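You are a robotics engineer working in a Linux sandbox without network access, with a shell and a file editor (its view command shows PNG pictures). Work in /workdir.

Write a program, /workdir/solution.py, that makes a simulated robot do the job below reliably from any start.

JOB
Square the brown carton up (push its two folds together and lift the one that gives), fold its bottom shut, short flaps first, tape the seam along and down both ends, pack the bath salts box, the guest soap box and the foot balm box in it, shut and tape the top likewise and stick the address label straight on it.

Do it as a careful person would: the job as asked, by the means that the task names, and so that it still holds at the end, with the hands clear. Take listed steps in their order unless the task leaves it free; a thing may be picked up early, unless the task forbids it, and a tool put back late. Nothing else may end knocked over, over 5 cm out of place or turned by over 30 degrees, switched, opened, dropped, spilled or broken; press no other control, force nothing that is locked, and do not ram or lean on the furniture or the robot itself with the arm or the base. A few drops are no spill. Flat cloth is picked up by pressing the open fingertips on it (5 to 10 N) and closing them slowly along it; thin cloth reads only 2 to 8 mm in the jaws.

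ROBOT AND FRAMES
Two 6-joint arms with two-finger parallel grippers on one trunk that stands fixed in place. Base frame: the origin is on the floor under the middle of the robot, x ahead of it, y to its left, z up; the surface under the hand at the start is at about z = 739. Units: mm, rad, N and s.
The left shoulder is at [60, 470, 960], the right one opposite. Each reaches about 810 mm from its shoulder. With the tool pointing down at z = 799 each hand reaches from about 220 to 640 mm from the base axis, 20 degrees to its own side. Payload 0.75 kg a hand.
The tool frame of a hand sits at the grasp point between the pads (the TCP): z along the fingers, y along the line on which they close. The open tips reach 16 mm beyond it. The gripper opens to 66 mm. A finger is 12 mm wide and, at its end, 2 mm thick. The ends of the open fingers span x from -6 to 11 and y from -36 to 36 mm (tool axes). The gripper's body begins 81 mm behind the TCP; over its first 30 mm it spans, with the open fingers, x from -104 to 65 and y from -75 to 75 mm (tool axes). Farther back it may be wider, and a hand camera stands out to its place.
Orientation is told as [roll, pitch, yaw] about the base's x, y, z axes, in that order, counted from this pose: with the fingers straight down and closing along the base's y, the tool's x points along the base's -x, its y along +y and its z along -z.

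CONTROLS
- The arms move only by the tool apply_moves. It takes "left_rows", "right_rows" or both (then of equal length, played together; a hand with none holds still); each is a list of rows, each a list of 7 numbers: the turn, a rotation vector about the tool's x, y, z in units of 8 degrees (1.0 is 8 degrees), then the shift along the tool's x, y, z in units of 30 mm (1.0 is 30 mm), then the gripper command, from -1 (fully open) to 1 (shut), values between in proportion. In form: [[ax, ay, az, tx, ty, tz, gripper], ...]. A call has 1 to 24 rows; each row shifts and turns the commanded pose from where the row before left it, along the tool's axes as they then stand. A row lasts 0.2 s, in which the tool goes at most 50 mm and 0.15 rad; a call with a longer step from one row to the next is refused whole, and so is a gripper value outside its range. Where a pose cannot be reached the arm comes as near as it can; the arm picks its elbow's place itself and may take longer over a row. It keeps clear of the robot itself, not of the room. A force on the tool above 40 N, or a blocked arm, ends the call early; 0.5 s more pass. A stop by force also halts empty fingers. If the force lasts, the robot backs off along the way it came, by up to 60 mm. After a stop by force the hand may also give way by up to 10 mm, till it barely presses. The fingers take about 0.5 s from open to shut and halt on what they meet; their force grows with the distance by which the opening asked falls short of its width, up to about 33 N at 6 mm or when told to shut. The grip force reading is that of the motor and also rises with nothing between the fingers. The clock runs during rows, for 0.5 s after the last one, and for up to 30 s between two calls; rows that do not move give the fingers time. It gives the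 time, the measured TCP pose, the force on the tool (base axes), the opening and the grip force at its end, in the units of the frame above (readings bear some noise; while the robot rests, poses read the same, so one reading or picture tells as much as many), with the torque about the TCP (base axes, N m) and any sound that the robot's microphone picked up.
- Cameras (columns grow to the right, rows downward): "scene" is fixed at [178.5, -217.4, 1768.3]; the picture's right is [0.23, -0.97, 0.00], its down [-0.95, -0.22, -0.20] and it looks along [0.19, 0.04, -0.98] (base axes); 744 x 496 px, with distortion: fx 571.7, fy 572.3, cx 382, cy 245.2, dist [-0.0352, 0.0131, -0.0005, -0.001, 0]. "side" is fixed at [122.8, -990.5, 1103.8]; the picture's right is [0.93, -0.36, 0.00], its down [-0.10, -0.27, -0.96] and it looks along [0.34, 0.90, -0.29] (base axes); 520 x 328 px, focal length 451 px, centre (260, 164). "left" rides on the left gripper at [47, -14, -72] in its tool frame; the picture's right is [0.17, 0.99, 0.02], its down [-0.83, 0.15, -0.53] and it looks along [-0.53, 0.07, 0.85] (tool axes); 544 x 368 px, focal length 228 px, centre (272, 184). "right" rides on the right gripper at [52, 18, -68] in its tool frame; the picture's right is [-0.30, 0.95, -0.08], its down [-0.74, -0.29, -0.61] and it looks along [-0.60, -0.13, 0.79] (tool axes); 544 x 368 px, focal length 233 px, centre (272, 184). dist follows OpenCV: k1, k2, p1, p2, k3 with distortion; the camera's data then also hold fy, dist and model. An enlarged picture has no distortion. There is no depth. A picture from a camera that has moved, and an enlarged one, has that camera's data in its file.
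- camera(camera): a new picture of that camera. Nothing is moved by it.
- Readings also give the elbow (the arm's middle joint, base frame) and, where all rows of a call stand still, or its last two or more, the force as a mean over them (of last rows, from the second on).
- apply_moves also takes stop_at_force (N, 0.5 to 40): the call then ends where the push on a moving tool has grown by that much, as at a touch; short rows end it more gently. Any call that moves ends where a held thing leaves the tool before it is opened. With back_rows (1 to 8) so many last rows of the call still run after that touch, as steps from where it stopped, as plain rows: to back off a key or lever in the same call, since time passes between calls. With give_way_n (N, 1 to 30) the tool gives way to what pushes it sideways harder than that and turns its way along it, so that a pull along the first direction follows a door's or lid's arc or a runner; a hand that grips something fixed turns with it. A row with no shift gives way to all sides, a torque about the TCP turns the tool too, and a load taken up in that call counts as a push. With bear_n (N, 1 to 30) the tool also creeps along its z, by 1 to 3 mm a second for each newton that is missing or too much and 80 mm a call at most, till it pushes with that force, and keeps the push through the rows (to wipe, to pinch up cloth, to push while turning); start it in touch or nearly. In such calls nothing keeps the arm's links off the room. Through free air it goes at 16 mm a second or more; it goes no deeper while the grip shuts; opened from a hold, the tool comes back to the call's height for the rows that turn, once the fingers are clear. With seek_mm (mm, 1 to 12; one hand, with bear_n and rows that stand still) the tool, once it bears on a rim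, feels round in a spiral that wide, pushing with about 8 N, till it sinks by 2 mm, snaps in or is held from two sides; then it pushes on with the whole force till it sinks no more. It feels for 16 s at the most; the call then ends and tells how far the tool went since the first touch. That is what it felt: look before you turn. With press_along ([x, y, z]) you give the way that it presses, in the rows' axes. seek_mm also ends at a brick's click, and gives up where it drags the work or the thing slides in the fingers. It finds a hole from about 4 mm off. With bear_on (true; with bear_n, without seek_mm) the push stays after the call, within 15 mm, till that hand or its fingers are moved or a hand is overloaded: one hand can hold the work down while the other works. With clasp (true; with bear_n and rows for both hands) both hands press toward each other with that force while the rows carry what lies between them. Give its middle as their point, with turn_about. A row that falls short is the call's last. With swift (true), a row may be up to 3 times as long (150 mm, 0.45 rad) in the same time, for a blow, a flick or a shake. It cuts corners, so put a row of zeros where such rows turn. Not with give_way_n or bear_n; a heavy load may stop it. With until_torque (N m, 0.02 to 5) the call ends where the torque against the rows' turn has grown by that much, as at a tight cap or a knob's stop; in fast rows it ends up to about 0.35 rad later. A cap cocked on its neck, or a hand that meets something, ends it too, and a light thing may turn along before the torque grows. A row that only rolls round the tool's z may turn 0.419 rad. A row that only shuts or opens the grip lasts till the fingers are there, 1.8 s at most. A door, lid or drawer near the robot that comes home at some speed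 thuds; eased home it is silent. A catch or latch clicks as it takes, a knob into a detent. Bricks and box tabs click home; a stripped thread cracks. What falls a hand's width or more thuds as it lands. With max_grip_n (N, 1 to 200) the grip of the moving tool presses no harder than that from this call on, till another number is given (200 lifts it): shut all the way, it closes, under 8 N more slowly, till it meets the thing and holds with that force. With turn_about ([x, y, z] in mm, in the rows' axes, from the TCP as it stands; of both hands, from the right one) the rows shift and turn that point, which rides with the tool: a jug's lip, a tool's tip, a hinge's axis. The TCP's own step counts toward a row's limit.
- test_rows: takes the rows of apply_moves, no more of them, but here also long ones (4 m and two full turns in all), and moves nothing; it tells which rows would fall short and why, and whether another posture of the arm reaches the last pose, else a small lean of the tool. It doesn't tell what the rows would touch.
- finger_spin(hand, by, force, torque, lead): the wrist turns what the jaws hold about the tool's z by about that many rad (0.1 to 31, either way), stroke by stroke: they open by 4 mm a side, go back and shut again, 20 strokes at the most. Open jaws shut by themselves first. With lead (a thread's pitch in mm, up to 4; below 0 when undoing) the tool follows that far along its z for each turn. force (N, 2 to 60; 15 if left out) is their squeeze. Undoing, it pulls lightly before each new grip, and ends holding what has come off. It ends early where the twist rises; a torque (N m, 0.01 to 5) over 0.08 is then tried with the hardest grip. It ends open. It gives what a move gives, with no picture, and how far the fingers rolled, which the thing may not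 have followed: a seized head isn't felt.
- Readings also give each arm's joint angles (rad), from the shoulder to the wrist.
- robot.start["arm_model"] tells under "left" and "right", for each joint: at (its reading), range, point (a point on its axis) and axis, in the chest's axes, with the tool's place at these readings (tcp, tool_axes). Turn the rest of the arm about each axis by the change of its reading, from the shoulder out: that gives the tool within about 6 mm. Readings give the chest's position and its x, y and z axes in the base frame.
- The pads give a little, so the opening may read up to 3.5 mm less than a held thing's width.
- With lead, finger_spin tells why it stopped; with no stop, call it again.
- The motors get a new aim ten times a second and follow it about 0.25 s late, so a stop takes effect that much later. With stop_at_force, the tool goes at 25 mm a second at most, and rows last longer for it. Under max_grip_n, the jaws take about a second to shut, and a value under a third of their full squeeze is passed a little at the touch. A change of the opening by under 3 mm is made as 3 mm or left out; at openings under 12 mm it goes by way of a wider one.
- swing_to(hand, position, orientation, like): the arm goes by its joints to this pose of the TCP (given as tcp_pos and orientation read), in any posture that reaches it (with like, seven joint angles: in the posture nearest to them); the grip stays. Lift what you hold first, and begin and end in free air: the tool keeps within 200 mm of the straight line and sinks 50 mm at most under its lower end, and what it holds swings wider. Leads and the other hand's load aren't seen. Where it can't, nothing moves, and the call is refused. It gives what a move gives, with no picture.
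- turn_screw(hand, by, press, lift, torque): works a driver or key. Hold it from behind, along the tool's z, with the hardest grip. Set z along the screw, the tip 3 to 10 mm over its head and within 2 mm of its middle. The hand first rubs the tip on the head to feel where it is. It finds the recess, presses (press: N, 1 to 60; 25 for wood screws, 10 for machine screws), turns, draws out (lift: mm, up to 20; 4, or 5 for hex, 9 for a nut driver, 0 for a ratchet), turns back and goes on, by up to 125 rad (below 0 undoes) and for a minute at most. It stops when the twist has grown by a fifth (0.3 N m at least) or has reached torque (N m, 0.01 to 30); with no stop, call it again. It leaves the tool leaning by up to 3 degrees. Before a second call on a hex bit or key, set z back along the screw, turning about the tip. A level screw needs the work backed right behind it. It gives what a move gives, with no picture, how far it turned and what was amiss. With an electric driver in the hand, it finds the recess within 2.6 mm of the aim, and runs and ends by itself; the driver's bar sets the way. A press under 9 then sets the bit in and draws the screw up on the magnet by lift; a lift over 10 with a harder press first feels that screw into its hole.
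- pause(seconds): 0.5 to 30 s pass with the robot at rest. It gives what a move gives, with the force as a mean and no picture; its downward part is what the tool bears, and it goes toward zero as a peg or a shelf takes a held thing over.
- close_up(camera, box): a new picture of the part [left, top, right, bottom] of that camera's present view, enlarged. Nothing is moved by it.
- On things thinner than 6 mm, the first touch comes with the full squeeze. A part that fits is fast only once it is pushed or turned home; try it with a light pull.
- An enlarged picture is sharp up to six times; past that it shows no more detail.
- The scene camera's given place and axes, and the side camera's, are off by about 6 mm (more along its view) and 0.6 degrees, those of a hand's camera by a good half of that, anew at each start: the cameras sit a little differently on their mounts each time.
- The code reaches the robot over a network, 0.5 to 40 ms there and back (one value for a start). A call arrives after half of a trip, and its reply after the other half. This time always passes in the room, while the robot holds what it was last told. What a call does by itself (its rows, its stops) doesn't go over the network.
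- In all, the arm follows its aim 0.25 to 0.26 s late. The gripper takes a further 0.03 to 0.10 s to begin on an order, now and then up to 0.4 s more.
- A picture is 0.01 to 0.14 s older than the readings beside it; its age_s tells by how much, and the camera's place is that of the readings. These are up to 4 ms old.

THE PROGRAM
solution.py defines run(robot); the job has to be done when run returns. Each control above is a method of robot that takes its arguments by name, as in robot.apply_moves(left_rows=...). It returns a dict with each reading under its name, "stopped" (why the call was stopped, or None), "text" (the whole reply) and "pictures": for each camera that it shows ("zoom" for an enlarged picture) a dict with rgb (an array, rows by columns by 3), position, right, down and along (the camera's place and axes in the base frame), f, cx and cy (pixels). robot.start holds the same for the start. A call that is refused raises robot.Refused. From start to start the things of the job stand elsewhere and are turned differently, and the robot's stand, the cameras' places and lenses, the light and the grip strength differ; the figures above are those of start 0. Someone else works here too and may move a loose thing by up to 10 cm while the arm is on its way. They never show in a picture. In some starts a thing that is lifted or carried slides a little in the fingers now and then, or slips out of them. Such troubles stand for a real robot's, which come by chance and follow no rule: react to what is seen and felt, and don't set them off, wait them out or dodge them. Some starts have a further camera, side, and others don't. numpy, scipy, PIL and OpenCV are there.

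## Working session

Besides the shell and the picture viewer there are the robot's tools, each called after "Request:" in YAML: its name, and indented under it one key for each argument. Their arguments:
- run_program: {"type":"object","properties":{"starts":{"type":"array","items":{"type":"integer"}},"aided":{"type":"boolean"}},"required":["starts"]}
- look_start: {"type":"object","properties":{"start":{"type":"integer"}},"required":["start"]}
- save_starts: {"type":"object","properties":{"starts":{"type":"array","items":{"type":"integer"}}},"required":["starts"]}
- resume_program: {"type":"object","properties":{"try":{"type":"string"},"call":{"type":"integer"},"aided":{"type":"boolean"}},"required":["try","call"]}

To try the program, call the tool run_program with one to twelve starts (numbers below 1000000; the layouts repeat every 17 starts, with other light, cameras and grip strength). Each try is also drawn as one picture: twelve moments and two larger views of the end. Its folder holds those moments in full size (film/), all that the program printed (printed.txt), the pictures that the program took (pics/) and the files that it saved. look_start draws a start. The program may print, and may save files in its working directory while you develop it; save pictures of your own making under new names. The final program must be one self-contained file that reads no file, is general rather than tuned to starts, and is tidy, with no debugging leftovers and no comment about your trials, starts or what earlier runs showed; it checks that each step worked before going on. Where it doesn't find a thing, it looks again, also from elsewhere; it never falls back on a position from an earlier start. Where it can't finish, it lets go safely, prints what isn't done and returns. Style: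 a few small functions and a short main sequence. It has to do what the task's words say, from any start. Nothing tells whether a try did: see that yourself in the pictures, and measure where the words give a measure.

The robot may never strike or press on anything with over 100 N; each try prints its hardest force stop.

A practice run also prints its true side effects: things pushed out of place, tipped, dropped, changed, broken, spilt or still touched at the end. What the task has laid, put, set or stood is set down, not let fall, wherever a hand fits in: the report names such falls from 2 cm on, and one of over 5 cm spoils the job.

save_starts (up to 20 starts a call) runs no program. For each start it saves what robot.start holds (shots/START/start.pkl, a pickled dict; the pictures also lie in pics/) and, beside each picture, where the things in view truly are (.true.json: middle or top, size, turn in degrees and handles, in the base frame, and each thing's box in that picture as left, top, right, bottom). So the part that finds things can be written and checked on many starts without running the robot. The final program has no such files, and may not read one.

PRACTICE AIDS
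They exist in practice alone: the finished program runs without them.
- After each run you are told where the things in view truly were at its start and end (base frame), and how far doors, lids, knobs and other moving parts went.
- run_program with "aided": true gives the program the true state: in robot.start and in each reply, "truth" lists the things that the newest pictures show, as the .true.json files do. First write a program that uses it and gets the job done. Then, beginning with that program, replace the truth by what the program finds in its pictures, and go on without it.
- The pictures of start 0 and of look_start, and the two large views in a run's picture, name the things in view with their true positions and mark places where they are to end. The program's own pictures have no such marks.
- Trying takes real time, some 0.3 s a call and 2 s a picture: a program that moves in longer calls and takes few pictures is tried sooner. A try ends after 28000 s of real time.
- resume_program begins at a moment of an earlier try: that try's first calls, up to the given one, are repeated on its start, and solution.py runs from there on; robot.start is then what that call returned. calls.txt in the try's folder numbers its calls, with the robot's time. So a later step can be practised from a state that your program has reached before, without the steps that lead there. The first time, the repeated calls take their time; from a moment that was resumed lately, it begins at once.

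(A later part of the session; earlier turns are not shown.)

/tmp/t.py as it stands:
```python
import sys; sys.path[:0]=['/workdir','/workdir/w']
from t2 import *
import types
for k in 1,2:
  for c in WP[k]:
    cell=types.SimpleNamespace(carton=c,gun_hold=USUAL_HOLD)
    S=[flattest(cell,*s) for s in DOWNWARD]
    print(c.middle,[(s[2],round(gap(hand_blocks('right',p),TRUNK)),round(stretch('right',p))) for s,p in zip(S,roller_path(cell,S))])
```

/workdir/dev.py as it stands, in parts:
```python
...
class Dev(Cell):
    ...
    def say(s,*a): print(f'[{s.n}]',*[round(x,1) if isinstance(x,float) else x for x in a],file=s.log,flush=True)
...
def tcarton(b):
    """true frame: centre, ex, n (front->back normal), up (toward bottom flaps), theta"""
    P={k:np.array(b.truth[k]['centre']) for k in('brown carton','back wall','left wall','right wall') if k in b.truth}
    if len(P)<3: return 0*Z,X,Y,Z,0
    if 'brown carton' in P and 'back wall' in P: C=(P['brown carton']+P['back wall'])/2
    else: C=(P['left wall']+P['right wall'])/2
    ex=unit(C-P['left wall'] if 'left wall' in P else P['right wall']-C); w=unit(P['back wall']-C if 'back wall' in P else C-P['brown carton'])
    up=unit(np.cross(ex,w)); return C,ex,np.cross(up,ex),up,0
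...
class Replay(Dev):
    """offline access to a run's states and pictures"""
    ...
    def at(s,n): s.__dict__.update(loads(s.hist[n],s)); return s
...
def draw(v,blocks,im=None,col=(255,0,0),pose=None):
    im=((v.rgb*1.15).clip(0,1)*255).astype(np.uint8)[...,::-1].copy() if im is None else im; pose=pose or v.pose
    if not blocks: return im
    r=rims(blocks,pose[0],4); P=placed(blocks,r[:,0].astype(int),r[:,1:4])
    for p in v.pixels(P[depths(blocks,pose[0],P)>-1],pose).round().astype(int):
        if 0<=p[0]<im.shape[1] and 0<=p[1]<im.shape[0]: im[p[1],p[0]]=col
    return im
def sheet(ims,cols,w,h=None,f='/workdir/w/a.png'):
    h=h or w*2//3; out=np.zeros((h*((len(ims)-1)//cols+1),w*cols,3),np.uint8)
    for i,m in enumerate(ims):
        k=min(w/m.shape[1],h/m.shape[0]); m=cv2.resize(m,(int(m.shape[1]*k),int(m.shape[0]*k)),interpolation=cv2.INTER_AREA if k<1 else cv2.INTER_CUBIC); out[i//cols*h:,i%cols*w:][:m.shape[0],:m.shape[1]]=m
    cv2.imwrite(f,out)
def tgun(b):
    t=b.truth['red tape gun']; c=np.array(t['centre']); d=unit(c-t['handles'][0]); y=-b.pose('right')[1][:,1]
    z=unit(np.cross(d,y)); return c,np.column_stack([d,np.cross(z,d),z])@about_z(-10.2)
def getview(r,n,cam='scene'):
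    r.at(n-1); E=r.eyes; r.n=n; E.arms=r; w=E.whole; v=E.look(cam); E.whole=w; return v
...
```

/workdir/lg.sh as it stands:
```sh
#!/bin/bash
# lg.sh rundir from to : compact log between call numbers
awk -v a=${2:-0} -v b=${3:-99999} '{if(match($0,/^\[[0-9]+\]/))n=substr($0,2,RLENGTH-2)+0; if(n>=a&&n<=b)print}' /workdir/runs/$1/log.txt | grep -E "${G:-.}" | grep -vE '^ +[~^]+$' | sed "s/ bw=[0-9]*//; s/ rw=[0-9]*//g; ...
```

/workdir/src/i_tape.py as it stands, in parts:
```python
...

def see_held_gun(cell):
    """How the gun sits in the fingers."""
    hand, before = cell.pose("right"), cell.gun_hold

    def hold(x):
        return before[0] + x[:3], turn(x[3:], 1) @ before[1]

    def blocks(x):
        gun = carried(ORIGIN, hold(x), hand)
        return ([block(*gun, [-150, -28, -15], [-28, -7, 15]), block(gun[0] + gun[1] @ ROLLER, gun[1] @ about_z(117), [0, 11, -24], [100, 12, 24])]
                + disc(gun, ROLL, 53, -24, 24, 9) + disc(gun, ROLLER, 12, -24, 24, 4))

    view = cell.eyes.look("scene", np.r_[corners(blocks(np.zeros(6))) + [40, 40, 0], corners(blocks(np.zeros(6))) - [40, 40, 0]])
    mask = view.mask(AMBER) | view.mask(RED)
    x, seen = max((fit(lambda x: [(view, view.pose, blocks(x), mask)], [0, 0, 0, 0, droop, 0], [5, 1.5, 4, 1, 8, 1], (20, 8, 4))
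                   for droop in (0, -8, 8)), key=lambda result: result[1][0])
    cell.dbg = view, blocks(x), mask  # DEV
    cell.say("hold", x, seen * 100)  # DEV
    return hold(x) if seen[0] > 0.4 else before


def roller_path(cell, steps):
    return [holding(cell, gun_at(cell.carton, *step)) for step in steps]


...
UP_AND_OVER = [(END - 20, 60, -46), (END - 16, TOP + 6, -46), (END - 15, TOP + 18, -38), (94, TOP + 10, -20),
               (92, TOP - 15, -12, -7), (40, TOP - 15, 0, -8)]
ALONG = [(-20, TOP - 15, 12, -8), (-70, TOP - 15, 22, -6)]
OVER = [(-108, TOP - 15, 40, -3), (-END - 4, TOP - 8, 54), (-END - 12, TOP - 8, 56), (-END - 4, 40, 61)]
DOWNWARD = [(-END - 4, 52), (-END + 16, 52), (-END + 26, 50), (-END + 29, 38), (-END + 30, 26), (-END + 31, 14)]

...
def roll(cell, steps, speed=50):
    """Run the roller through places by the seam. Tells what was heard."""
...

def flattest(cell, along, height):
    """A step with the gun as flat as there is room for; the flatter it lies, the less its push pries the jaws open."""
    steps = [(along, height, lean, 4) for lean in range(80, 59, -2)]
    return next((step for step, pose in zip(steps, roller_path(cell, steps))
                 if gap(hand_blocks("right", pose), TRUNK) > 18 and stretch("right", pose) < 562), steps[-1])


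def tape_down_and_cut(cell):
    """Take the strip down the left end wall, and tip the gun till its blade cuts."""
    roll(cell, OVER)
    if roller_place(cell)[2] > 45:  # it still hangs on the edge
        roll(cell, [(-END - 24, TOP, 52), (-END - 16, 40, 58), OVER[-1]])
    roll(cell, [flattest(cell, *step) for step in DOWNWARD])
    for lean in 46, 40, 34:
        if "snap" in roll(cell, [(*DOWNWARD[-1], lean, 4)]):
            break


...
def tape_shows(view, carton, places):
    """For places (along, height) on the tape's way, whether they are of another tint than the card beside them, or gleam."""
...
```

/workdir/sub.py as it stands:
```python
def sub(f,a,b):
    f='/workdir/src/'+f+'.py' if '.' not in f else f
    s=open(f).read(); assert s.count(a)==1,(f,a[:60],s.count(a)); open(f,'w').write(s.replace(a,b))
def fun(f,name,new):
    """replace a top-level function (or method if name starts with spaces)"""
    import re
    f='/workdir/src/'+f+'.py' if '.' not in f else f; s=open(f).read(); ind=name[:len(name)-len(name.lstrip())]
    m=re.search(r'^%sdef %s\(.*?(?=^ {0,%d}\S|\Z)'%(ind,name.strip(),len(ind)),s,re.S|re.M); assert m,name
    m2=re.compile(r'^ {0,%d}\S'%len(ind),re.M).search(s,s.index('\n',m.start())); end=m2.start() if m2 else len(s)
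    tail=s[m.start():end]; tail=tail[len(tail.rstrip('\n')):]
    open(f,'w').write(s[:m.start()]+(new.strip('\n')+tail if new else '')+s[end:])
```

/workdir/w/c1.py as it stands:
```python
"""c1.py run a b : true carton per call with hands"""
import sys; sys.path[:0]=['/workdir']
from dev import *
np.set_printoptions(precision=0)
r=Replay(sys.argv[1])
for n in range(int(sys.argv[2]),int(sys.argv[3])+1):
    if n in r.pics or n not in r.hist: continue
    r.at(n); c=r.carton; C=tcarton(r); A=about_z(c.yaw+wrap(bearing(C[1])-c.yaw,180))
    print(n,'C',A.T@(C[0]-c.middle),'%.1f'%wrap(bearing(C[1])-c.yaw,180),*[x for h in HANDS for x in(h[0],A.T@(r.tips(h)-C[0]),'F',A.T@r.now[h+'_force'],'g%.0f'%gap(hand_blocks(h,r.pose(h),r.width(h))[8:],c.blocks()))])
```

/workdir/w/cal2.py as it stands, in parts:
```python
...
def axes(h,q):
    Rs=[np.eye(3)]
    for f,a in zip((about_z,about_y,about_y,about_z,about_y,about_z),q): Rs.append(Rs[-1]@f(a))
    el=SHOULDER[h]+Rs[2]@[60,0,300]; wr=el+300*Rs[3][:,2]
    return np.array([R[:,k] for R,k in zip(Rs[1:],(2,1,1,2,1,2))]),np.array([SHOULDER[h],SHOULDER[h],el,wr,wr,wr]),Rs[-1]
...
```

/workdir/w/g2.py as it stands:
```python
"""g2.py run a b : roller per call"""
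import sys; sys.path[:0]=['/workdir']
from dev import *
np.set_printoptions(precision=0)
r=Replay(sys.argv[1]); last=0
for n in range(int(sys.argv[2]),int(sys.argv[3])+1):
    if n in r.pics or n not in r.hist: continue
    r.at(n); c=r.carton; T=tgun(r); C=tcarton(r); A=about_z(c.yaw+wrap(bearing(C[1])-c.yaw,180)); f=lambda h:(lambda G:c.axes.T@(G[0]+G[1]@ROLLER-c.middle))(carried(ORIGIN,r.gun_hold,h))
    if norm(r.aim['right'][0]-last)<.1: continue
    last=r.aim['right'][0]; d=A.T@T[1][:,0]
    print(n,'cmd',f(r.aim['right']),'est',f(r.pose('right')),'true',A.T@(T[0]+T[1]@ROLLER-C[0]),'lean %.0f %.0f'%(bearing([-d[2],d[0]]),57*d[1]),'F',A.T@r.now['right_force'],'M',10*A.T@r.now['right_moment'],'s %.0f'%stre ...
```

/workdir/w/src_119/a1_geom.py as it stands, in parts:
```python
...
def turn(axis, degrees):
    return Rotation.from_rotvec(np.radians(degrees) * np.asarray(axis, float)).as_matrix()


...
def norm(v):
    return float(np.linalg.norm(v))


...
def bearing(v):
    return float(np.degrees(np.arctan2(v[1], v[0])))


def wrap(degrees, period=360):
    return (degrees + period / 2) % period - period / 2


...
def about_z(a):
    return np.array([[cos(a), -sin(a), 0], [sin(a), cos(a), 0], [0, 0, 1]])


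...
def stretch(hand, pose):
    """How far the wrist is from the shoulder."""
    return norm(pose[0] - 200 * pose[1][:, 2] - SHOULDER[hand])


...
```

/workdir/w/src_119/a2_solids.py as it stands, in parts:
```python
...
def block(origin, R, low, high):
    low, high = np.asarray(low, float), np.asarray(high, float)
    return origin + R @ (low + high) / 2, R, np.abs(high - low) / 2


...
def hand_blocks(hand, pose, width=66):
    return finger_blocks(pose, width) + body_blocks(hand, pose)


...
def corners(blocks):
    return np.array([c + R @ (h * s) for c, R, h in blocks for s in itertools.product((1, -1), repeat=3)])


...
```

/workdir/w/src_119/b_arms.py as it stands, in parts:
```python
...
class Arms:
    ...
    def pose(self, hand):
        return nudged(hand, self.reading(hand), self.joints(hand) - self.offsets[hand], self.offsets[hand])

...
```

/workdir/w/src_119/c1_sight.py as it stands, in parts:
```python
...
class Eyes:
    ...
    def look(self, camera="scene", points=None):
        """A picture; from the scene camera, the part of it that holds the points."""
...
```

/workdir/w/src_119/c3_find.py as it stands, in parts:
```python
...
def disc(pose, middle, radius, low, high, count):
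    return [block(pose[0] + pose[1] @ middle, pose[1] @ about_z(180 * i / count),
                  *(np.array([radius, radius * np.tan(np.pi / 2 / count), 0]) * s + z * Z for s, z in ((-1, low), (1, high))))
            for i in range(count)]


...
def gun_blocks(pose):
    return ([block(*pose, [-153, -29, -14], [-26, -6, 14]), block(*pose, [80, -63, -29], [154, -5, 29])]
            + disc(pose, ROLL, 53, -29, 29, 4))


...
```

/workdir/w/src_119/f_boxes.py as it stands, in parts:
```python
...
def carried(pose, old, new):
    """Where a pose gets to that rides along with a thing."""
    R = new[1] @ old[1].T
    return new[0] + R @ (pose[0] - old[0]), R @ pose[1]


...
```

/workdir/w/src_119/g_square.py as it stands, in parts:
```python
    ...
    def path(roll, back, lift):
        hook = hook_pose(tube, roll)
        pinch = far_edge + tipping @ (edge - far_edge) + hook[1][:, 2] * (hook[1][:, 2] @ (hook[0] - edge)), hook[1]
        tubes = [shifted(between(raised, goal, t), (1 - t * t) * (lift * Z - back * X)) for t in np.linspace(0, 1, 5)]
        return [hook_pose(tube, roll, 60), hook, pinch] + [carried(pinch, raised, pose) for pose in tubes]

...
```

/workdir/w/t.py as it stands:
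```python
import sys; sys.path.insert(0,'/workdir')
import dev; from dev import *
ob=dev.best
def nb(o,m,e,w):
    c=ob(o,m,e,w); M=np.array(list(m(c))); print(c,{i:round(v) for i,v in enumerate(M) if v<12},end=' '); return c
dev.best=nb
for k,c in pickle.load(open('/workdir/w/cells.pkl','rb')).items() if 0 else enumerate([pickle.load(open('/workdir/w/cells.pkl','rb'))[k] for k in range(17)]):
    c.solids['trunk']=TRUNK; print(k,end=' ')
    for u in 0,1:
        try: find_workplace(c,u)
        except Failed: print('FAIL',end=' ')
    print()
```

```bash
cd /workdir && export OMP_NUM_THREADS=1
sed -i "s/runs\/114\*/runs\/119*/; s/\[:2\]:/[:3]:/" /tmp/t.py 2>/dev/null; cat > w/g6.py <<'E'
"""g6.py runs : tints down both end walls"""
import sys; sys.path[:0]=['/workdir']
from dev import *
for d in sorted(sum((glob.glob('/workdir/runs/%s*'%a) for a in sys.argv[1:]),[])):
  L=open(d+'/log.txt').read(); r=Replay(d); line=[]
  for sh in list(re.finditer(r'\[(\d+)\] tape.*\n\[(\d+)\] tape.*\n.*shown',L)):
    out=[]
    for h,e,n in ('left',-1,int(sh[1])),('right',1,int(sh[2])):
        v=getview(r,n,h); tape_shows(v,r.carton,[(e*(END-12),z) for z in (48,43,38,30,24,18,12,6,0)])
        out.append(''.join('#' if x<-8 else '+' if x>8 else '-' for x in tape_shows.dbg))
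    line.append(sh[1]+'bt'[r.carton.flaps[4]>0]+' '+'|'.join(out))
  f=re.search(r'\[(\d+)\] felt',L)
  print(d[-2:],f and round(r.at(int(f[1])).now['right_finger_force']),'  '.join(line))
E
python3 w/g6.py 119; for s in 48 45 36; do n=$(grep -m1 felt runs/119_start$s/log.txt | grep -o '^\[[0-9]*' | tr -d '['); echo $s; python3 w/g2.py 119_start$s $((n+2)) $((n+13)) | cut -c1-150; G='rip|snap|STOP' W=100 ./lg.sh 119_start$s $((n+2)) $((n+13)); done
```

```text
22 25 286b #########|#########  600t #########|#########
36 28 323b #--------|#########  403b #--------|#########  471b #########|#########
37 21 338b #########|-########  626t #########|+########
39 32 283b ###------|+-#######  360b #########|++#######  668t #########|++#######
41 25 297b #########|-########  583t #########|+########
42 24 297b #########|#########  616t #########|#########
43 32 369b #########|#########  662t ####---##|#########  729t #########|#########
44 32 291b #########|-########  584t #########|-########
45 32 322b ####-----|#########  391b ####-----|#########  472b ####-----|#########  541b ####-----|#########  619b ####-----|#########
46 30 293b #########|+########  595t #########|#########
48 25 318b ---------|#########  388b ---------|#########  458b ---------|#########  527b ---------|#########  599b ---------|#########
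50 25 304b #########|-########  607t #########|-########
48
288 cmd [-70.  -3.  51.] est [-62.   7.  66.] true [-60.  17.  65.] lean 24 8 F [ 4. -4.  4.] M [ 2. -3.  1.] s 429 C [-5.  4. -2.]
292 cmd [-130.    9.   40.] est [-133.    7.   36.] true [-132.   16.   34.] lean 59 8 F [ 0.  0. -1.] M [-1.  5.  1.] s 493 C [-5.  4. -2.]
293 cmd [-95.  15.  14.] est [-122.   15.    7.] true [-128.   26.   -7.] lean 72 14 F [-8.  0. -1.] M [-0.  7. -1.] s 481 C [-5.  4. -2.]
294 cmd [-95.  11.  14.] est [-105.   11.   13.] true [-130.   11.   -6.] lean 35 6 F [-8.  6. -4.] M [ 1.  2. -1.] s 447 C [-5.  4. -2.]
295 cmd [-95.  10.  14.] est [-107.   11.   15.] true [-132.    9.   -1.] lean 30 6 F [-7.  5. -4.] M [ 0.  2. -1.] s 440 C [-5.  4. -2.]
296 cmd [-95.   9.  14.] est [-109.   10.   15.] true [-135.    8.    2.] lean 24 5 F [-7.  6. -2.] M [-0.  3. -2.] s 435 C [-5.  4. -2.]
297 cmd [-147.    4.  106.] est [-151.    4.  104.] true [-174.    4.   94.] lean 21 5 F [-1.  0. -7.] M [1. 2. 1.] s 503 C [-5.  4. -2.]
[292] rip
45
293 cmd [-70.  -3.  51.] est [-64.   7.  66.] true [-59.   6.  64.] lean 25 0 F [ 3. -3.  3.] M [ 2. -3.  1.] s 472 C [ 5. -2. -2.]
298 cmd [-130.    9.   40.] est [-131.    7.   37.] true [-127.    7.   36.] lean 61 0 F [ 2.  1. -3.] M [-0.  5.  1.] s 551 C [ 5. -2. -2.]
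299 cmd [-95.  15.  14.] est [-114.   13.   11.] true [-125.   16.    1.] lean 76 1 F [-6.  1. -1.] M [ 1.  5. -2.] s 542 C [17. -4. -2.]
300 cmd [-95.  11.  14.] est [-106.   10.   10.] true [-127.   16.    1.] lean 41 -1 F [-8.  7. -4.] M [ 1.  4. -0.] s 501 C [17. -4. -2.]
301 cmd [-144.    4.  106.] est [-147.    7.  105.] true [-169.   17.  100.] lean 25 -1 F [ 5. -6. -8.] M [2. 3. 1.] s 548 C [17. -4. -2.]
[298] rip
[299] rip
[300] snap
36
294 cmd [-70.  -3.  51.] est [-67.   7.  67.] true [-65.  11.  64.] lean 24 3 F [ 3. -4.  1.] M [ 0. -2.  1.] s 435 C [3. 6. 0.]
298 cmd [-130.    9.   40.] est [-135.    8.   39.] true [-132.   12.   37.] lean 59 3 F [-0.  0. -2.] M [-1.  5.  1.] s 493 C [3. 6. 0.]
299 cmd [-95.  15.  14.] est [-116.   15.   12.] true [-125.   24.    8.] lean 77 3 F [-6.  0. -1.] M [-0.  6. -3.] s 481 C [16.  5.  0.]
300 cmd [-95.  11.  14.] est [-109.   12.   13.] true [-125.   17.    6.] lean 42 -0 F [-6.  6. -5.] M [ 1.  4. -1.] s 448 C [16.  5.  0.]
301 cmd [-95.  10.  14.] est [-111.   11.   14.] true [-129.   17.    8.] lean 35 -0 F [-6.  6. -5.] M [ 1.  4. -1.] s 442 C [16.  5.  0.]
302 cmd [-95.   9.  14.] est [-113.   10.   15.] true [-129.   17.   10.] lean 30 0 F [-6.  6. -6.] M [2. 5. 1.] s 435 C [16.  5.  0.]
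303 cmd [-150.    4.  106.] est [-156.    8.  108.] true [-175.   19.  103.] lean 26 0 F [-1.  2. -7.] M [2. 2. 1.] s 508 C [16.  5.  0.]
[298] rip
[302] snap
```

```bash
cd /workdir && export OMP_NUM_THREADS=1; cat > w/g7.py <<'E'
"""g7.py runs : true lateral (minus cmd) at stations of each taping"""
import sys; sys.path[:0]=['/workdir']
from dev import *
for d in sorted(sum((glob.glob('/workdir/runs/%s*'%a) for a in sys.argv[1:]),[])):
  L=open(d+'/log.txt').read(); r=Replay(d); k=0
  for m in re.finditer(r'\[(\d+)\] hold \[(.*?)\] \[(.*?)\]',L):
    n0=int(m[1]); last=0; out=[]; C0=None
    for n in range(n0-1,n0+30):
        if n in r.pics or n not in r.hist: continue
        r.at(n0+1); hold=r.gun_hold; r.at(n); c=r.carton; T=tgun(r); C=tcarton(r); A=about_z(c.yaw+wrap(bearing(C[1])-c.yaw,180)); f=lambda h:(lambda G:c.axes.T@(G[0]+G[1]@ROLLER-c.middle))(carried(ORIGIN,hold if n<n0 else r.gun_hold,h))
        if norm(r.aim['right'][0]-last)<.1: continue
        last=r.aim['right'][0]; cmd=f(r.aim['right']); t=A.T@(T[0]+T[1]@ROLLER-C[0]); C0=C[0] if C0 is None else C0
        out.append('%3.0f(%2.0f)'%(t[1],f(r.pose('right'))[1]))
        if cmd[2]<20 and cmd[0]<0: dd=A.T@T[1][:,0]; out.append('z%.0f lean%.0f defl%.0f slid %.0f,%.0f'%(t[2],bearing([-dd[2],dd[0]]),cmd[0]-f(r.pose('right'))[0],*(A.T@(C[0]-C0))[:2])); break
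    k+=1
    if k<3 or c.flaps[4]: print(d[-2:],'t' if c.flaps[4] else 'b','f%.0f'%r.now['right_finger_force'],'fit',m[3][:2],'Cerr%3.0f'%(A.T@(C0-c.middle))[1],' '.join(out))
E
python3 w/g7.py 119
```

```text
22 b f26 fit 68 Cerr  4  -5(-8)   1( 2)  -3( 5)  -1( 8)  -9(16) z-4 lean75 defl24 slid 1,-1
22 t f26 fit 61 Cerr  4  -3(-4)  -2( 2)  -1( 6)  -4( 4)  -2(12) z-10 lean58 defl22 slid 0,0
36 b f29 fit 56 Cerr  6 -16(-19)   6( 1)  13( 7)  12( 8)  24(15) z8 lean77 defl22 slid 13,-2
36 b f29 fit 57 Cerr  7 -20(-23)  12( 2)  12( 5)  14( 7)  22(13) z4 lean76 defl23 slid 11,-1
36 t f29 fit 5. Cerr  5 140(-2) 129(-3)  98(-1)  34(14)  43(14) z69 lean76 defl1 slid -21,-27
37 b f21 fit 65 Cerr  3   9(11)   1( 3)  -3( 5)  -2( 7)  -9(15) z-14 lean71 defl22 slid 1,-0
37 t f22 fit 73 Cerr  4   0(-1)  -3( 1)  -7( 6)  -7( 5)  -2(13) z-7 lean60 defl20 slid 0,0
39 b f32 fit 71 Cerr  3 -23(-28)   3( 1)   6( 4)   9( 5)  20(13) z3 lean77 defl25 slid 7,-3
39 b f32 fit 79 Cerr  4 -22(-24)   1( 0)   6( 4)   3( 6)  15(14) z6 lean78 defl25 slid 3,-2
39 t f33 fit 72 Cerr  4  -5(-9)  -2( 2)  -3( 7)  -4( 7)  -5(10) z5 lean63 defl27 slid 0,0
41 b f27 fit 58 Cerr -0  -9(-13)  -5( 0)  -5( 7)  -4( 8) -13(16) z-17 lean70 defl21 slid 0,0
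41 t f27 fit 75 Cerr -0  -3(-0)  -6(-1)  -7( 7)  -8( 7)  -5(12) z-5 lean58 defl21 slid 0,0
42 b f25 fit 73 Cerr  5   6( 5)   3( 1)   3( 3)   3( 6)  12(14) z-2 lean74 defl25 slid 4,-1
42 t f25 fit 75 Cerr  5   6( 5)  -2( 1)  -7( 5)  -7( 5)  -2(12) z2 lean61 defl24 slid 0,0
43 b f33 fit 72 Cerr -7   6( 6)   2( 4)  -1( 7)  -3( 6)  11(15) z3 lean74 defl21 slid 11,-2
43 t f33 fit 73 Cerr -8 -10(-10)   5( 4)   4( 5)   4( 7)  15(17) z63 lean77 defl-3 slid 1,0
43 t f34 fit 74 Cerr -8  -0(-3)   0( 2)   1( 7)   0( 7)  -1(13) z4 lean63 defl25 slid 0,-0
44 b f33 fit 57 Cerr -0  -8(-3)  -3( 1)  -4( 7)  -4( 8)   3(14) z3 lean77 defl23 slid 8,-2
44 t f33 fit 62 Cerr -0  -2( 1)  -2( 2)  -2( 6)  -3( 6)  -1(11) z4 lean60 defl28 slid 0,0
45 b f33 fit 67 Cerr -2   6( 6)   2( 1)   6( 7)   7( 7)  16(13) z1 lean76 defl19 slid 11,-2
45 b f32 fit 68 Cerr -2   7( 5)   4( 3)   6( 8)   7( 7)  19(15) z1 lean76 defl20 slid 12,-1
46 b f33 fit 47 Cerr -3  -9(-20)  -5(-0)  -5( 4)  -4( 5) -13(12) z-11 lean71 defl22 slid 1,-1
46 t f31 fit 65 Cerr -5  -8(-15)   4( 3)   0( 6)   1( 8)  -3(14) z0 lean61 defl23 slid 0,0
48 b f25 fit 50 Cerr  4   2(-13)  10( 0)  17( 7)  16( 7)  26(15) z-7 lean72 defl28 slid 0,-0
48 b f25 fit 34 Cerr  4  12( 1)  10( 0)  15( 7)  14( 6)  26(14) z-4 lean73 defl26 slid 2,-1
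50 b f26 fit 85 Cerr -4  -6(-7)  -1(-1)   0( 4)   0( 5)  -4(15) z-10 lean71 defl24 slid 0,-1
50 t f26 fit 76 Cerr -5   1(-2)  -2( 7)  -4( 8)  -7( 7)  -7(15) z-5 lean61 defl25 slid 0,0
```

```bash
cd /workdir && export OMP_NUM_THREADS=1; grep -h "hold \[" runs/119_start{48,46,36}/log.txt | cut -c1-100; python3 - <<'E'
from dev import *
ims=[]
for s in 48,46:
    d='119_start%d'%s; r=Replay(d); L=open('runs/'+d+'/log.txt').read()
    for m in list(re.finditer(r'\[(\d+)\] hold \[',L))[:2]:
        n=int(m[1]); r.at(n-1); r.n=n; r.eyes.arms=r; r.say=print
        see_held_gun(r); v,B,mask=r.dbg; im=draw(v,B); ims+=[im]
        if len(ims)%3==1: ims.append(np.dstack([(mask*255).astype(np.uint8)]*3))
sheet(ims,3,420)
E
```

```text
[277] hold [-3.4 -0.1  5.2 -1.3  5.5 -0.2] [50.]
[350] hold [-1.6  0.   5.7  0.2  4.5 -0.3] [34.1]
[418] hold [-1.5 -0.   5.6 -0.4  5.2 -0.1] [43.8]
[489] hold [-3.1  0.2  6.3  0.3  4.5 -0.2] [39.9]
[558] hold [-2.9  0.2  6.4 -0.1  4.7 -0.1] [43.]
[255] hold [-0.   0.  -4.6  0.3  4.4 -0. ] [47.7]
[555] hold [-3.4  0.  -5.2 -2.7  3.  -0.5] [65.5]
[283] hold [ 0.9 -0.3 -5.1  0.1  4.7 -0.7] [56.]
[364] hold [ 5.3 -0.8 -4.4 -0.   5.6 -0.7] [57.4]
[431] hold [ 4.3 -0.4 -5.1  0.3  0.3 -0.8] [57.1]
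[740] hold [-3.4  0.3  1.  -0.   7.2  0.2] [5.2]
hold [-3.4 -0.1  5.2 -1.3  5.5 -0.2] [50.]
hold [-1.6  0.   5.7  0.2  4.5 -0.3] [34.1]
hold [-0.   0.  -4.6  0.3  4.4 -0. ] [47.7]
hold [-3.4  0.  -5.2 -2.7  3.  -0.5] [65.5]
```

View /workdir/w/a.png

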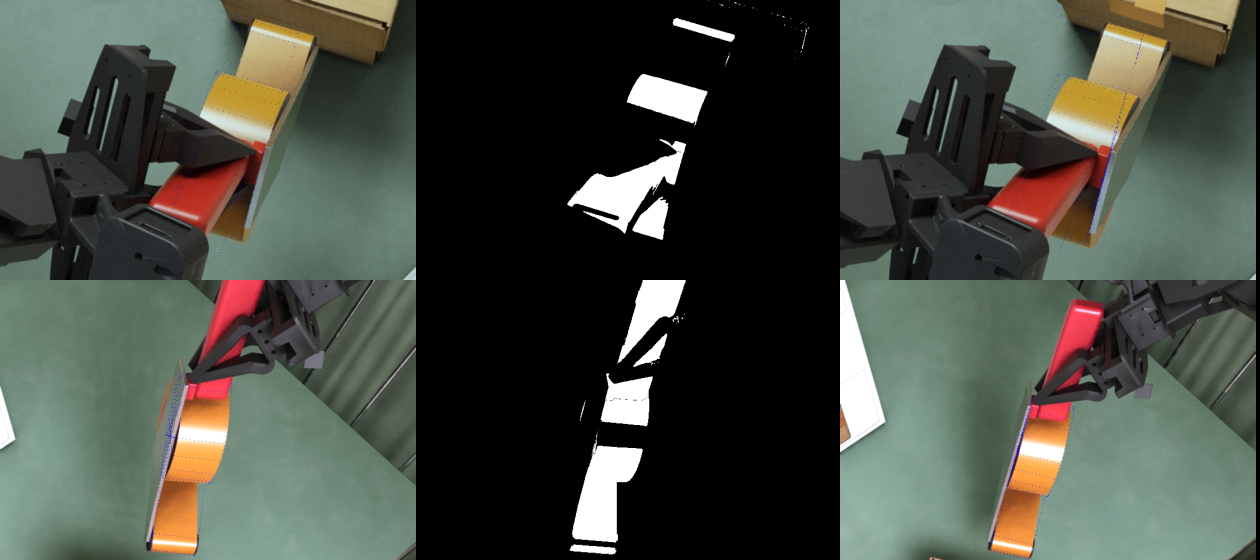

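```bash
cd /workdir && cat src/c1_sight.py; grep -n "ROLL\b\|AMBER\|RED" src/c3_find.py; sed -n '/^def disc/,/^def find_gun/p;/^def refind_gun/,/^def /p' src/c3_find.py
```

```text
# ---------------------------------------------------------------- pictures

TABLE = 738


class View:
    """A picture with its pinhole camera, its colours balanced on the green of the table."""

    def __init__(self, picture, gain=None):
        rgb, self.f = picture["rgb"], picture["f"]
        self.centre = np.array([picture["cx"], picture["cy"]]) - 0.5
        axes = np.column_stack([picture[k] for k in ("right", "down", "along")])
        self.pose = np.array(picture["position"], float), Rotation.from_matrix(axes).as_matrix()
        if "dist" in picture:
            K = np.array([[self.f, 0, self.centre[0]], [0, self.f, self.centre[1]], [0, 0, 1]])
            rgb = cv2.undistort(rgb, K * [1, picture["fy"] / self.f, 1], np.array(picture["dist"]), None, K)
        rgb = cv2.GaussianBlur(rgb.astype(np.float32), (0, 0), 0.8) / 255
        self.gain = self.balance(rgb) if gain is None else gain
        self.rgb = (rgb * self.gain).astype(np.float32)
        self.hue, self.vivid, self.bright = cv2.split(cv2.cvtColor(self.rgb, cv2.COLOR_RGB2HSV))

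    def pixels(self, points, pose=None):
        eye, axes = pose or self.pose
        d = (points - eye) @ axes
        return self.centre + self.f * d[..., :2] / np.maximum(d[..., 2:], 1)

    def points(self, pixels, height):
        """Where the rays through pixels meet a level plane."""
        d = (np.asarray(pixels) - self.centre) / self.f @ self.pose[1].T[:2] + self.pose[1][:, 2]
        return self.pose[0] + d * (height - self.pose[0][2]) / d[..., 2:]

    def span(self, length):
        """About how many pixels a length on the table takes up; an odd number."""
        return int(length * self.f / (self.pose[0][2] - TABLE)) | 1

    def mask(self, colour):
        hue, spread, least, most, bright = colour
        return ((np.abs(wrap(self.hue - hue)) <= spread) & (self.vivid >= least) & (self.vivid <= most)
                & (self.bright > bright))

    def balance(self, rgb):
        """The gains that give the table, the greenest large area before the robot, its usual colour."""
        ground = self.points(np.indices(rgb.shape[1::-1]).T, TABLE)
        rgb = rgb[(np.abs(ground[..., :2] - [480, -70]) < [160, 500]).all(-1)]
        rgb = rgb[rgb[:, 1] > 0.45 * np.percentile(rgb[:, 1], 85)]
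        redness = rgb[:, 0] / rgb[:, 1]
        return np.array([0.41, 0.5, 0.46]) / np.median(rgb[np.abs(redness - np.percentile(redness, 12)) < 0.07], axis=0)


def sample(image, pixels):
    uv = np.asarray(pixels, np.float32)
    values = cv2.remap(np.asarray(image, np.float32), uv.reshape(len(uv), -1, 2), None, cv2.INTER_LINEAR)
    return values.reshape(uv.shape[:-1] + image.shape[2:])


def depths(blocks, eye, points):
    """How far beyond each point its ray from the eye first meets a block."""
    if not blocks:
        return np.full(len(points), np.inf)
    c, R, h = (np.array(v) for v in zip(*blocks))
    start, way = np.einsum("bi,bij->bj", eye - c, R), np.einsum("pi,bij->pbj", points - eye, R) + 1e-9
    near, far = ((s * np.sign(way) * h - start) / way for s in (-1, 1))
    t = np.where((near.max(-1) < far.min(-1)) & (near.max(-1) > 0), near.max(-1), np.inf).min(-1)
    return (t - 1) * np.linalg.norm(points - eye, axis=1)


def rims(blocks, eye, step):
    """Points along the blocks' outlines: the block's number, then place, tangent and outward way in its axes."""
    rows = []
    for b, (c, R, h) in enumerate(blocks):
        e = R.T @ (eye - c)
        for i, j, k in (0, 1, 2), (1, 2, 0), (2, 0, 1):
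            n = int(2 * h[i] / step)
            for sj, sk in (1, 1), (1, -1), (-1, 1), (-1, -1):
                if (sj * e[j] > h[j]) != (sk * e[k] > h[k]):
                    along, out = np.eye(3)[i], sj * np.eye(3)[j] + sk * np.eye(3)[k]
                    rows += [np.r_[b, h * (out + along * ((2 * m + 1) / n - 1)), along, out] for m in range(n)]
    return np.array(rows)


def placed(blocks, number, local):
    c, R = (np.array(v)[number] for v in list(zip(*blocks))[:2])
    return c + np.einsum("pij,pj->pi", R, local)


def edges(view, pose, blocks, inside, reach, inner, step):
    """Seek a thing's edges across its expected outline, up to reach mm off it."""
    rim, eye = rims(blocks, pose[0], step), pose[0]
    number, local = rim[:, 0].astype(int), rim[:, 1:4]
    points = placed(blocks, number, local)
    out = np.cross(placed(blocks, number, local + rim[:, 4:7]) - points, points - eye)
    out *= (np.sign((out * (placed(blocks, number, local + rim[:, 7:]) - points)).sum(1)) / np.linalg.norm(out, axis=1))[:, None]
    behind = np.minimum(*(depths(blocks, eye, points + d * out) for d in (2, 7)))
    at = view.pixels(points, pose)
    keep = ((behind > (12 if inner else 1e6)) & (depths(view.hiding, eye, points) > 0)
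            & (at > 3).all(1) & (at < np.array(view.hue.shape[::-1]) - 4).all(1) & ((points - eye) @ pose[1][:, 2] > 30))
    if keep.sum() < 3:
        return None
    at, across, free = at[keep], view.pixels((points + out)[keep], pose) - at[keep], np.isinf(behind[keep])
    scale = np.linalg.norm(across, axis=1)
    across /= scale[:, None]
    half = int(reach * np.median(scale)) + 7
    line = at[:, None] + np.arange(-half, half + 1)[:, None] * across[:, None]
    tone = sum(np.log(sample(view.rgb, line + d * across[:, None, ::-1] * [1, -1]) + 0.05) for d in (-1.5, 0, 1.5)) / 3
    own, lit = sample(inside, line), sample(view.bright, line) > 0.02
    change = np.linalg.norm(np.exp(tone[:, 2:]) - np.exp(tone[:, :-2]), axis=2)
    before, here, after = change[:, 2:-4], change[:, 3:-3], change[:, 4:-2]
    good = ((here > before) & (here >= after) & (here > 0.015) & (own[:, :-8] + own[:, 1:-7] > 0.9) & lit[:, 8:]
            & ((own[:, 8:] + own[:, 7:-1] < 1.1) | ~free[:, None]))
    offset = np.arange(4 - half, half - 3) + 0.5 * (before - after) / np.minimum(before - 2 * here + after, -1e-9)
    best = np.argsort(-here * good, axis=1)[:, :3]
    found = np.take_along_axis(np.where(good, offset, 1e3), best, axis=1) + (at * across).sum(1)[:, None]
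    return number[keep], local[keep], across / scale[:, None], found / scale[:, None]


def misses(view, pose, blocks, match):
    """How many mm each point of an outline lies off the nearest edge that was seen for it."""
    number, local, across, found = match
    off = (view.pixels(placed(blocks, number, local), pose) * across).sum(1)[:, None] - found
    return np.take_along_axis(off, np.abs(off).argmin(1)[:, None], axis=1)[:, 0]


def softened(miss, scale):
    """A miss that counts ever less, the less likely it is to be the right edge."""
    return miss / np.hypot(miss, scale)


def fit(scenery, guess, doubt, reaches, inner=False, step=6, also=lambda x: []):
    """Adjust a model's numbers till its outline lies on the edges seen.

    scenery(numbers) lists (view, camera pose, blocks, mask of the thing's colour). Gives the numbers
    and, for each view, the share of the outline that was found."""
    x = guess = np.array(guess, float)
    for reach in reaches:
        matches = [edges(*sight, reach, inner, step) for sight in scenery(x)]

        def errors(y):
            return [np.zeros(0) if m is None else misses(*sight[:3], m) for sight, m in zip(scenery(y), matches)]

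        def costs(y):
            return np.r_[softened(np.concatenate(errors(y)), reach / 2), (y - guess) / doubt, also(y)]

        x = optimize.least_squares(costs, x, x_scale=doubt, ftol=1e-5, max_nfev=30).x
    return x, np.array([(np.abs(e) < 2).sum() / max(len(e), 20) for e in errors(x)])


class Eyes:
    """Takes pictures and knows how far the cameras sit off their given places."""

    def __init__(self, arms):
        self.arms, self.whole = arms, None
        self.gain, self.mount = {}, {camera: np.zeros(6) for camera in HANDS + ("scene",)}

    def look(self, camera="scene", points=None):
        """A picture; from the scene camera, the part of it that holds the points."""
        arms = self.arms
        if points is None:
            picture = arms.call("camera", camera=camera)["pictures"][camera]
        else:
            at, size = self.whole.pixels(points), np.array(self.whole.hue.shape[::-1])
            low = np.clip(at.min(0), 0, size - 60)
            box = np.r_[low, np.clip(at.max(0), low + 60, size)]
            picture = arms.call("close_up", camera=camera, box=[int(v) for v in box])["pictures"]["zoom"]
        view = View(picture, self.gain.get(camera))
        view.camera, view.given, self.gain[camera] = camera, view.pose, view.gain
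        if camera in HANDS:
            view.joints, view.tool = arms.joints(camera) - arms.offsets[camera], arms.reading(camera)
        view.hiding = [b for h in HANDS for b in hand_blocks(h, arms.pose(h), arms.width(h))[:8 if h == camera else None]]
        view.pose = corrected(view, self.mount[camera], arms.offsets.get(camera))
        if camera == "scene" and points is None:
            self.whole = view
        return view

    def around(self, point, radius):
        return self.look("scene", point + radius * np.array([heading(a) for a in range(0, 360, 30)]))


def corrected(view, mount, offsets):
    eye, axes = view.given
    pose = eye + axes @ mount[:3], axes @ turn(mount[3:], 1)
    return nudged(view.camera, pose, view.joints, offsets) if view.camera in HANDS else pose
36:RED, AMBER, WHITE, GREEN = (0, 17, 0.5, 1, 0.12), (35, 16, 0.6, 1, 0.12), (0, 180, 0, 0.2, 0), (150, 35, 0.09, 0.36, 0.2)
102:ROLL, ROLLER = np.array([38, 9, 0]), np.array([142, -51, 0])
107:            + disc(pose, ROLL, 53, -29, 29, 4))
115:    mask = view.mask(RED)
116:    x, seen = fit(lambda x: [(view, view.pose, gun_blocks(pose(x))[:1] + disc(pose(x), ROLL, 37, 23, 25, 9), mask)],
124:    mask, ground = view.mask(RED), np.mgrid[150:950:2, -950:500:2, :1].T[0] + (table + 53) * Z
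127:    gun = max(((hub - R @ ROLL - 24 * Z, R) for R in map(about_z, range(0, 360, 2))),
def disc(pose, middle, radius, low, high, count):
    return [block(pose[0] + pose[1] @ middle, pose[1] @ about_z(180 * i / count),
                  *(np.array([radius, radius * np.tan(np.pi / 2 / count), 0]) * s + z * Z for s, z in ((-1, low), (1, high))))
            for i in range(count)]


ROLL, ROLLER = np.array([38, 9, 0]), np.array([142, -51, 0])


def gun_blocks(pose):
    return ([block(*pose, [-153, -29, -14], [-26, -6, 14]), block(*pose, [80, -63, -29], [154, -5, 29])]
            + disc(pose, ROLL, 53, -29, 29, 4))


def refind_gun(view, gun):
def refind_gun(view, gun):
    """The tape gun that lies about where it lay, by its red handle and hub."""
    """The tape gun that lies about where it lay, by its red handle and hub."""
    def pose(x):
    def pose(x):
        return np.r_[x[:2], gun[0][2]], about_z(x[2])
        return np.r_[x[:2], gun[0][2]], about_z(x[2])


    mask = view.mask(RED)
    mask = view.mask(RED)
    x, seen = fit(lambda x: [(view, view.pose, gun_blocks(pose(x))[:1] + disc(pose(x), ROLL, 37, 23, 25, 9), mask)],
    x, seen = fit(lambda x: [(view, view.pose, gun_blocks(pose(x))[:1] + disc(pose(x), ROLL, 37, 23, 25, 9), mask)],
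                  [*gun[0][:2], bearing(gun[1][:, 0])], [20, 20, 10], (12, 5), step=4)
                  [*gun[0][:2], bearing(gun[1][:, 0])], [20, 20, 10], (12, 5), step=4)
    refind_gun.dbg = x, seen  # DEV
    refind_gun.dbg = x, seen  # DEV
    return pose(x) if seen[0] > 0.45 else None
    return pose(x) if seen[0] > 0.45 else None




def find_gun(view, table):
def find_gun(view, table):
```

```bash
cd /workdir && export OMP_NUM_THREADS=1; cat > w/g8.py <<'E'
"""g8.py runs : see_held_gun vs truth"""
import sys; sys.path[:0]=['/workdir']
from dev import *
import multiprocessing
def one(d):
    r=Replay(d); L=open(d+'/log.txt').read(); out=[]
    for m in list(re.finditer(r'\[(\d+)\] hold \[',L))[:2]:
        n=int(m[1]); r.at(n-1); r.n=n; r.eyes.arms=r; s=[]; r.say=lambda *a:s.append(a)
        h=see_held_gun(r); c=r.carton; T=tgun(r); C=tcarton(r); G=carried(ORIGIN,h,r.pose('right'))
        e=c.axes.T@(T[0]+T[1]@ROLLER-C[0]-(G[0]+G[1]@ROLLER-c.middle))
        out.append('e%3.0f%4.0f%4.0f a%4.1f fit%3.0f x%s'%(*e,57*c.axes[:,1]@(T[1][:,0]-G[1][:,0]),s[0][2][0],s[0][1].round()))
    return d[-11:]+' '+' | '.join(out)
for l in multiprocessing.Pool(2).map(one,sorted(sum((glob.glob('/workdir/runs/%s*'%a) for a in sys.argv[1:]),[]))): print(re.sub(r'\.([ \]])',r'\1',l))
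E
python3 - <<'E'
from sub import *
fun('i_tape','see_held_gun','''def see_held_gun(cell):
    """How the gun sits in the fingers."""
    hand, before = cell.pose("right"), cell.gun_hold
    extent = corners(gun_blocks(carried(ORIGIN, before, hand)))
    view = cell.eyes.look("scene", np.r_[extent + [40, 40, 0], extent - [40, 40, 0]])
    mask, arms = view.mask(AMBER) | view.mask(RED), view.hiding

    def hold(x):
        return before[0] + x[:3], turn(x[3:], 1) @ before[1]

    def scenery(x):
        gun = carried(ORIGIN, hold(x), hand)
        view.hiding = arms + [block(*gun, [-30, -62, -30], [150, 35, -26])]  # its side plate
        handle, tape = gun_blocks(gun)[0], block(gun[0] + gun[1] @ ROLLER, gun[1] @ about_z(117), [0, 11, -24], [100, 12, 24])
        return [(view, view.pose, [handle, tape] + disc(gun, ROLL, 53, -24, 24, 9) + disc(gun, ROLLER, 12, -24, 24, 4), mask)]

    x, seen = max((fit(scenery, [0, 0, 0, 0, droop, 0], [5, 1.5, 4, 1, 8, 1], (20, 8, 4)) for droop in (0, -8, 8)),
                  key=lambda result: result[1][0])
    cell.dbg = view, scenery(x)[0][2], mask  # DEV
    cell.say("hold", x, seen * 100)  # DEV
    return hold(x) if seen[0] > 0.4 else before
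''')
sub('c3_find','(35, 16, 0.6, 1, 0.12)','(37, 18, 0.3, 1, 0.12)')
E
grep -n AMBER src/*.py | cut -c1-120; time python3 w/g8.py 119
```

```text
src/c3_find.py:36:RED, AMBER, WHITE, GREEN = (0, 17, 0.5, 1, 0.12), (37, 18, 0.3, 1, 0.12), (0, 180, 0, 0.2, 0), (150, 3
src/i_tape.py:122:    mask, arms = view.mask(AMBER) | view.mask(RED), view.hiding
119_start22 e  3   3  -9 a 1.3 fit 75 x[ 3  1 -3 -2  2  1] | e  1   3  -2 a 1.1 fit 68 x[ 4  0 -2 -1  1  0]
119_start36 e -1   4  -1 a 0.3 fit 85 x[ 1 -0 -5  0  5 -1] | e -1   3   2 a 0.3 fit 89 x[ 3 -0 -4  1  6 -1]
119_start37 e -0   3  -1 a 0.3 fit 73 x[-0  0  1 -1 -2  0] | e  1   3   1 a 0.8 fit 77 x[-1 -0 -1 -1 -0 -0]
119_start39 e -0   6  -3 a 0.8 fit 82 x[-0  0 -3  0  8  0] | e -3   4   1 a 0.4 fit 89 x[ 4  0 -3  0  7 -0]
119_start41 e -0   4   3 a 0.8 fit 66 x[-5 -0 -4  2  3 -0] | e -1  -1   4 a 0.2 fit 79 x[-1  0 -1 -1 -0 -0]
119_start42 e  2   3  -6 a 0.7 fit 84 x[-5  1  2 -1 -1  1] | e  0   2   3 a 0.7 fit 83 x[ 4 -0  3 -1 -1 -1]
119_start43 e-10  -1 -11 a-1.1 fit 77 x[ 8 -0  1  0 -2 -1] | e -1   1   2 a-0.9 fit 85 x[ 0  0  1  1  3 -0]
119_start44 e -0  -1   4 a-0.4 fit 65 x[ 1 -1 -5 -0  0 -1] | e -1  -0   2 a-0.2 fit 74 x[ 0 -0 -4 -0 -0 -0]
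119_start45 e  2   1  -4 a 0.4 fit 61 x[ 4  0 -0 -1 -2 -0] | e  1   2  -5 a 0.2 fit 61 x[ 5  1 -2 -1 -2  0]
119_start46 e  0  10  -4 a 2.6 fit 76 x[-0  0 -5  1  4 -0] | e -2   7   0 a 0.9 fit 79 x[-3  0 -4  1  3 -0]
119_start48 e  1   3   1 a 0.1 fit 53 x[ 1 -0  1  0  1  0] | e  1   4   1 a 0.2 fit 55 x[ 2 -0  4  0 -2  0]
119_start50 e -1  -0  -0 a-0.4 fit 88 x[ 0  0 -3  0  0  0] | e -0   1  -1 a 0.0 fit 83 x[ 2  0 -2 -0  0 -0]
real	0m5.362s
user	0m8.632s
sys	0m1.435s
```

```bash
cd /workdir && export OMP_NUM_THREADS=1; python3 - <<'E'
from sub import *
sub('i_tape','[(-END - 4, 52), (-END + 16, 52), (-END + 26, 50), (-END + 29, 38), (-END + 30, 26), (-END + 31, 14)]','[(-END - 4, 44), (-END + 24, 45), (-END + 28, 34), (-END + 29, 24), (-END + 30, 14)]')
fun('i_tape','flattest','''def flattest(cell, along, height, aside):
    """A step with the gun as flat as there is room for; the flatter it lies, the less its push pries the jaws open."""
    steps = [(along, height, lean, aside) for lean in range(74, 59, -2)]
    return next((step for step, pose in zip(steps, roller_path(cell, steps))
                 if gap(hand_blocks("right", pose), TRUNK) > 18 and stretch("right", pose) < 562), steps[-1])
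''')
sub('i_tape','''    roll(cell, [flattest(cell, *step) for step in DOWNWARD])
''','''    roll(cell, [flattest(cell, *step, aside) for aside in (-10, 3) for step in DOWNWARD])
''')
sub('i_tape','(*DOWNWARD[-1], lean, 4)','(*DOWNWARD[-1], lean)')
sub('i_tape','"""Take the strip down the left end wall, and tip','"""Roll the strip down the left end wall, twice over, and tip')
sub('i_tape','''(92, TOP - 15, -12, -7), (40, TOP - 15, 0, -8)]
ALONG = [(-20, TOP - 15, 12, -8), (-70, TOP - 15, 22, -6)]
OVER = [(-108, TOP - 15, 40, -3), (-END - 4, TOP - 8, 54), (-END - 12, TOP - 8, 56), (-END - 4, 40, 61)]''','''(92, TOP - 15, -12, -9), (40, TOP - 15, 0, -10)]
ALONG = [(-20, TOP - 15, 12, -10), (-70, TOP - 15, 22, -8)]
OVER = [(-108, TOP - 15, 40, -5), (-END - 4, TOP - 8, 54, -3), (-END - 12, TOP - 8, 56, -3), (-END - 4, 40, 61, -3)]''')
E
G='seen|held|STOP|MISHAP|gun|hold|thud' W=170 ./lg.sh 119_start36 700 772 | sed 's/np.float64//g' | tail -22; python3 w/c1.py 119_start36 722 741 | cut -c1-190
```

```text
[703] seen [389 -165 -55 92 52 99 0 96] [90] [395 -163 785]
[703] seen [389 -165 -55 92 0 99 0 96] [73] [395 -163 785]
[719] seen [388 -163 -55 92 52 99 52 96] [91] [394 -161 785]
[719] seen [388 -163 -55 92 52 99 0 96] [81] [394 -161 785]
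[720] seen [388 -163 -55 92 52 99 52 96] [92] [394 -161 785]
[720] seen [388 -163 -55 92 52 99 52 96] [92] [394 -161 785]
[727] seen [388 -163 -55 92 90 90 90 90] [91] [394 -161 785]
[727] seen [388 -163 -55 92 77 99 60 96] [91] [394 -161 785]
[727] held [-0 -1 -0]
[730] gun (array([-2 -2 0]) (-00408286689541708)) [89]
[740] hold [-3 0 1 -0 7 0] [5]
[769] STOP ['stopped in row 2 (left hand): the force on the tool passed its limit at 40 N (the readings are from after the stop); the commanded pose is now the measured o
722 C [2. 6. 0.] 0.4 l [-84.  -6. 107.] F [-1.  1.  1.] g61 r [ 417. -416.  235.] F [-6. -1. -2.] g365
723 C [2. 6. 0.] 0.4 l [-83.  -5. 107.] F [-8. -0.  2.] g61 r [ 417. -416.  235.] F [-5. -1. -2.] g365
724 C [2. 6. 0.] 0.4 l [-80. -12.  64.] F [ 4. -1.  8.] g29 r [ 417. -416.  235.] F [-5. -1. -3.] g365
725 C [ 2.  6. -0.] 0.4 l [-82.  -7.  55.] F [ 1. -1. 13.] g27 r [ 417. -416.  236.] F [-5. -1. -3.] g365
726 C [ 2.  6. -0.] 0.4 l [-83.  -7.  54.] F [ 1.  0. 18.] g27 r [ 417. -416.  236.] F [-6. -1. -3.] g365
728 C [ 2.  6. -0.] 0.4 l [-83.  -7.  54.] F [ 2.  1. 18.] g37 r [ 373. -357.  132.] F [ 1. -0.  2.] g274
729 C [ 2.  6. -0.] 0.4 l [-83.  -8.  54.] F [ 1.  0. 18.] g37 r [ 346. -366.   24.] F [-4. -1.  2.] g245
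731 C [ 2.  6. -0.] 0.4 l [-83.  -8.  54.] F [ 1.  1. 19.] g37 r [ 349. -366.  -42.] F [0. 1. 3.] g233
732 C [ 2.  6. -0.] 0.4 l [-83.  -8.  54.] F [ 1. -0. 20.] g37 r [ 348. -367.  -44.] F [ 1. -0.  1.] g233
733 C [ 2.  6. -0.] 0.4 l [-83.  -8.  54.] F [ 1. -0. 20.] g37 r [ 352. -300.   81.] F [ 1.  1. -8.] g246
734 C [ 2.  6. -0.] 0.4 l [-83.  -8.  54.] F [ 2. -0. 19.] g37 r [ 352. -300.   82.] F [-0. -0. -9.] g246
735 C [ 2.  6. -0.] 0.4 l [-83.  -8.  54.] F [ 2. -1. 20.] g37 r [ 351. -301.  170.] F [ 1.  1. -7.] g246
736 C [ 2.  6. -0.] 0.4 l [-83.  -8.  54.] F [ 1.  0. 20.] g37 r [ 333. -227.  280.] F [-0. -1. -4.] g327
737 C [ 2.  6. -0.] 0.4 l [-83.  -8.  54.] F [ 2. -0. 20.] g37 r [ 295. -143.  280.] F [-5. -4. -5.] g302
738 C [ 2.  6. -0.] 0.4 l [-83.  -8.  54.] F [ 1.  1. 20.] g37 r [259. -61. 281.] F [-4. -5. -6.] g281
739 C [ 2.  6. -0.] 0.4 l [-83.  -8.  54.] F [ 2. -1. 20.] g37 r [255.  10. 218.] F [-4. -5. -5.] g229
741 C [ 2.  6. -0.] 0.4 l [-83.  -8.  54.] F [ 1.  0. 20.] g37 r [255.  10. 218.] F [-3. -4. -4.] g229
```

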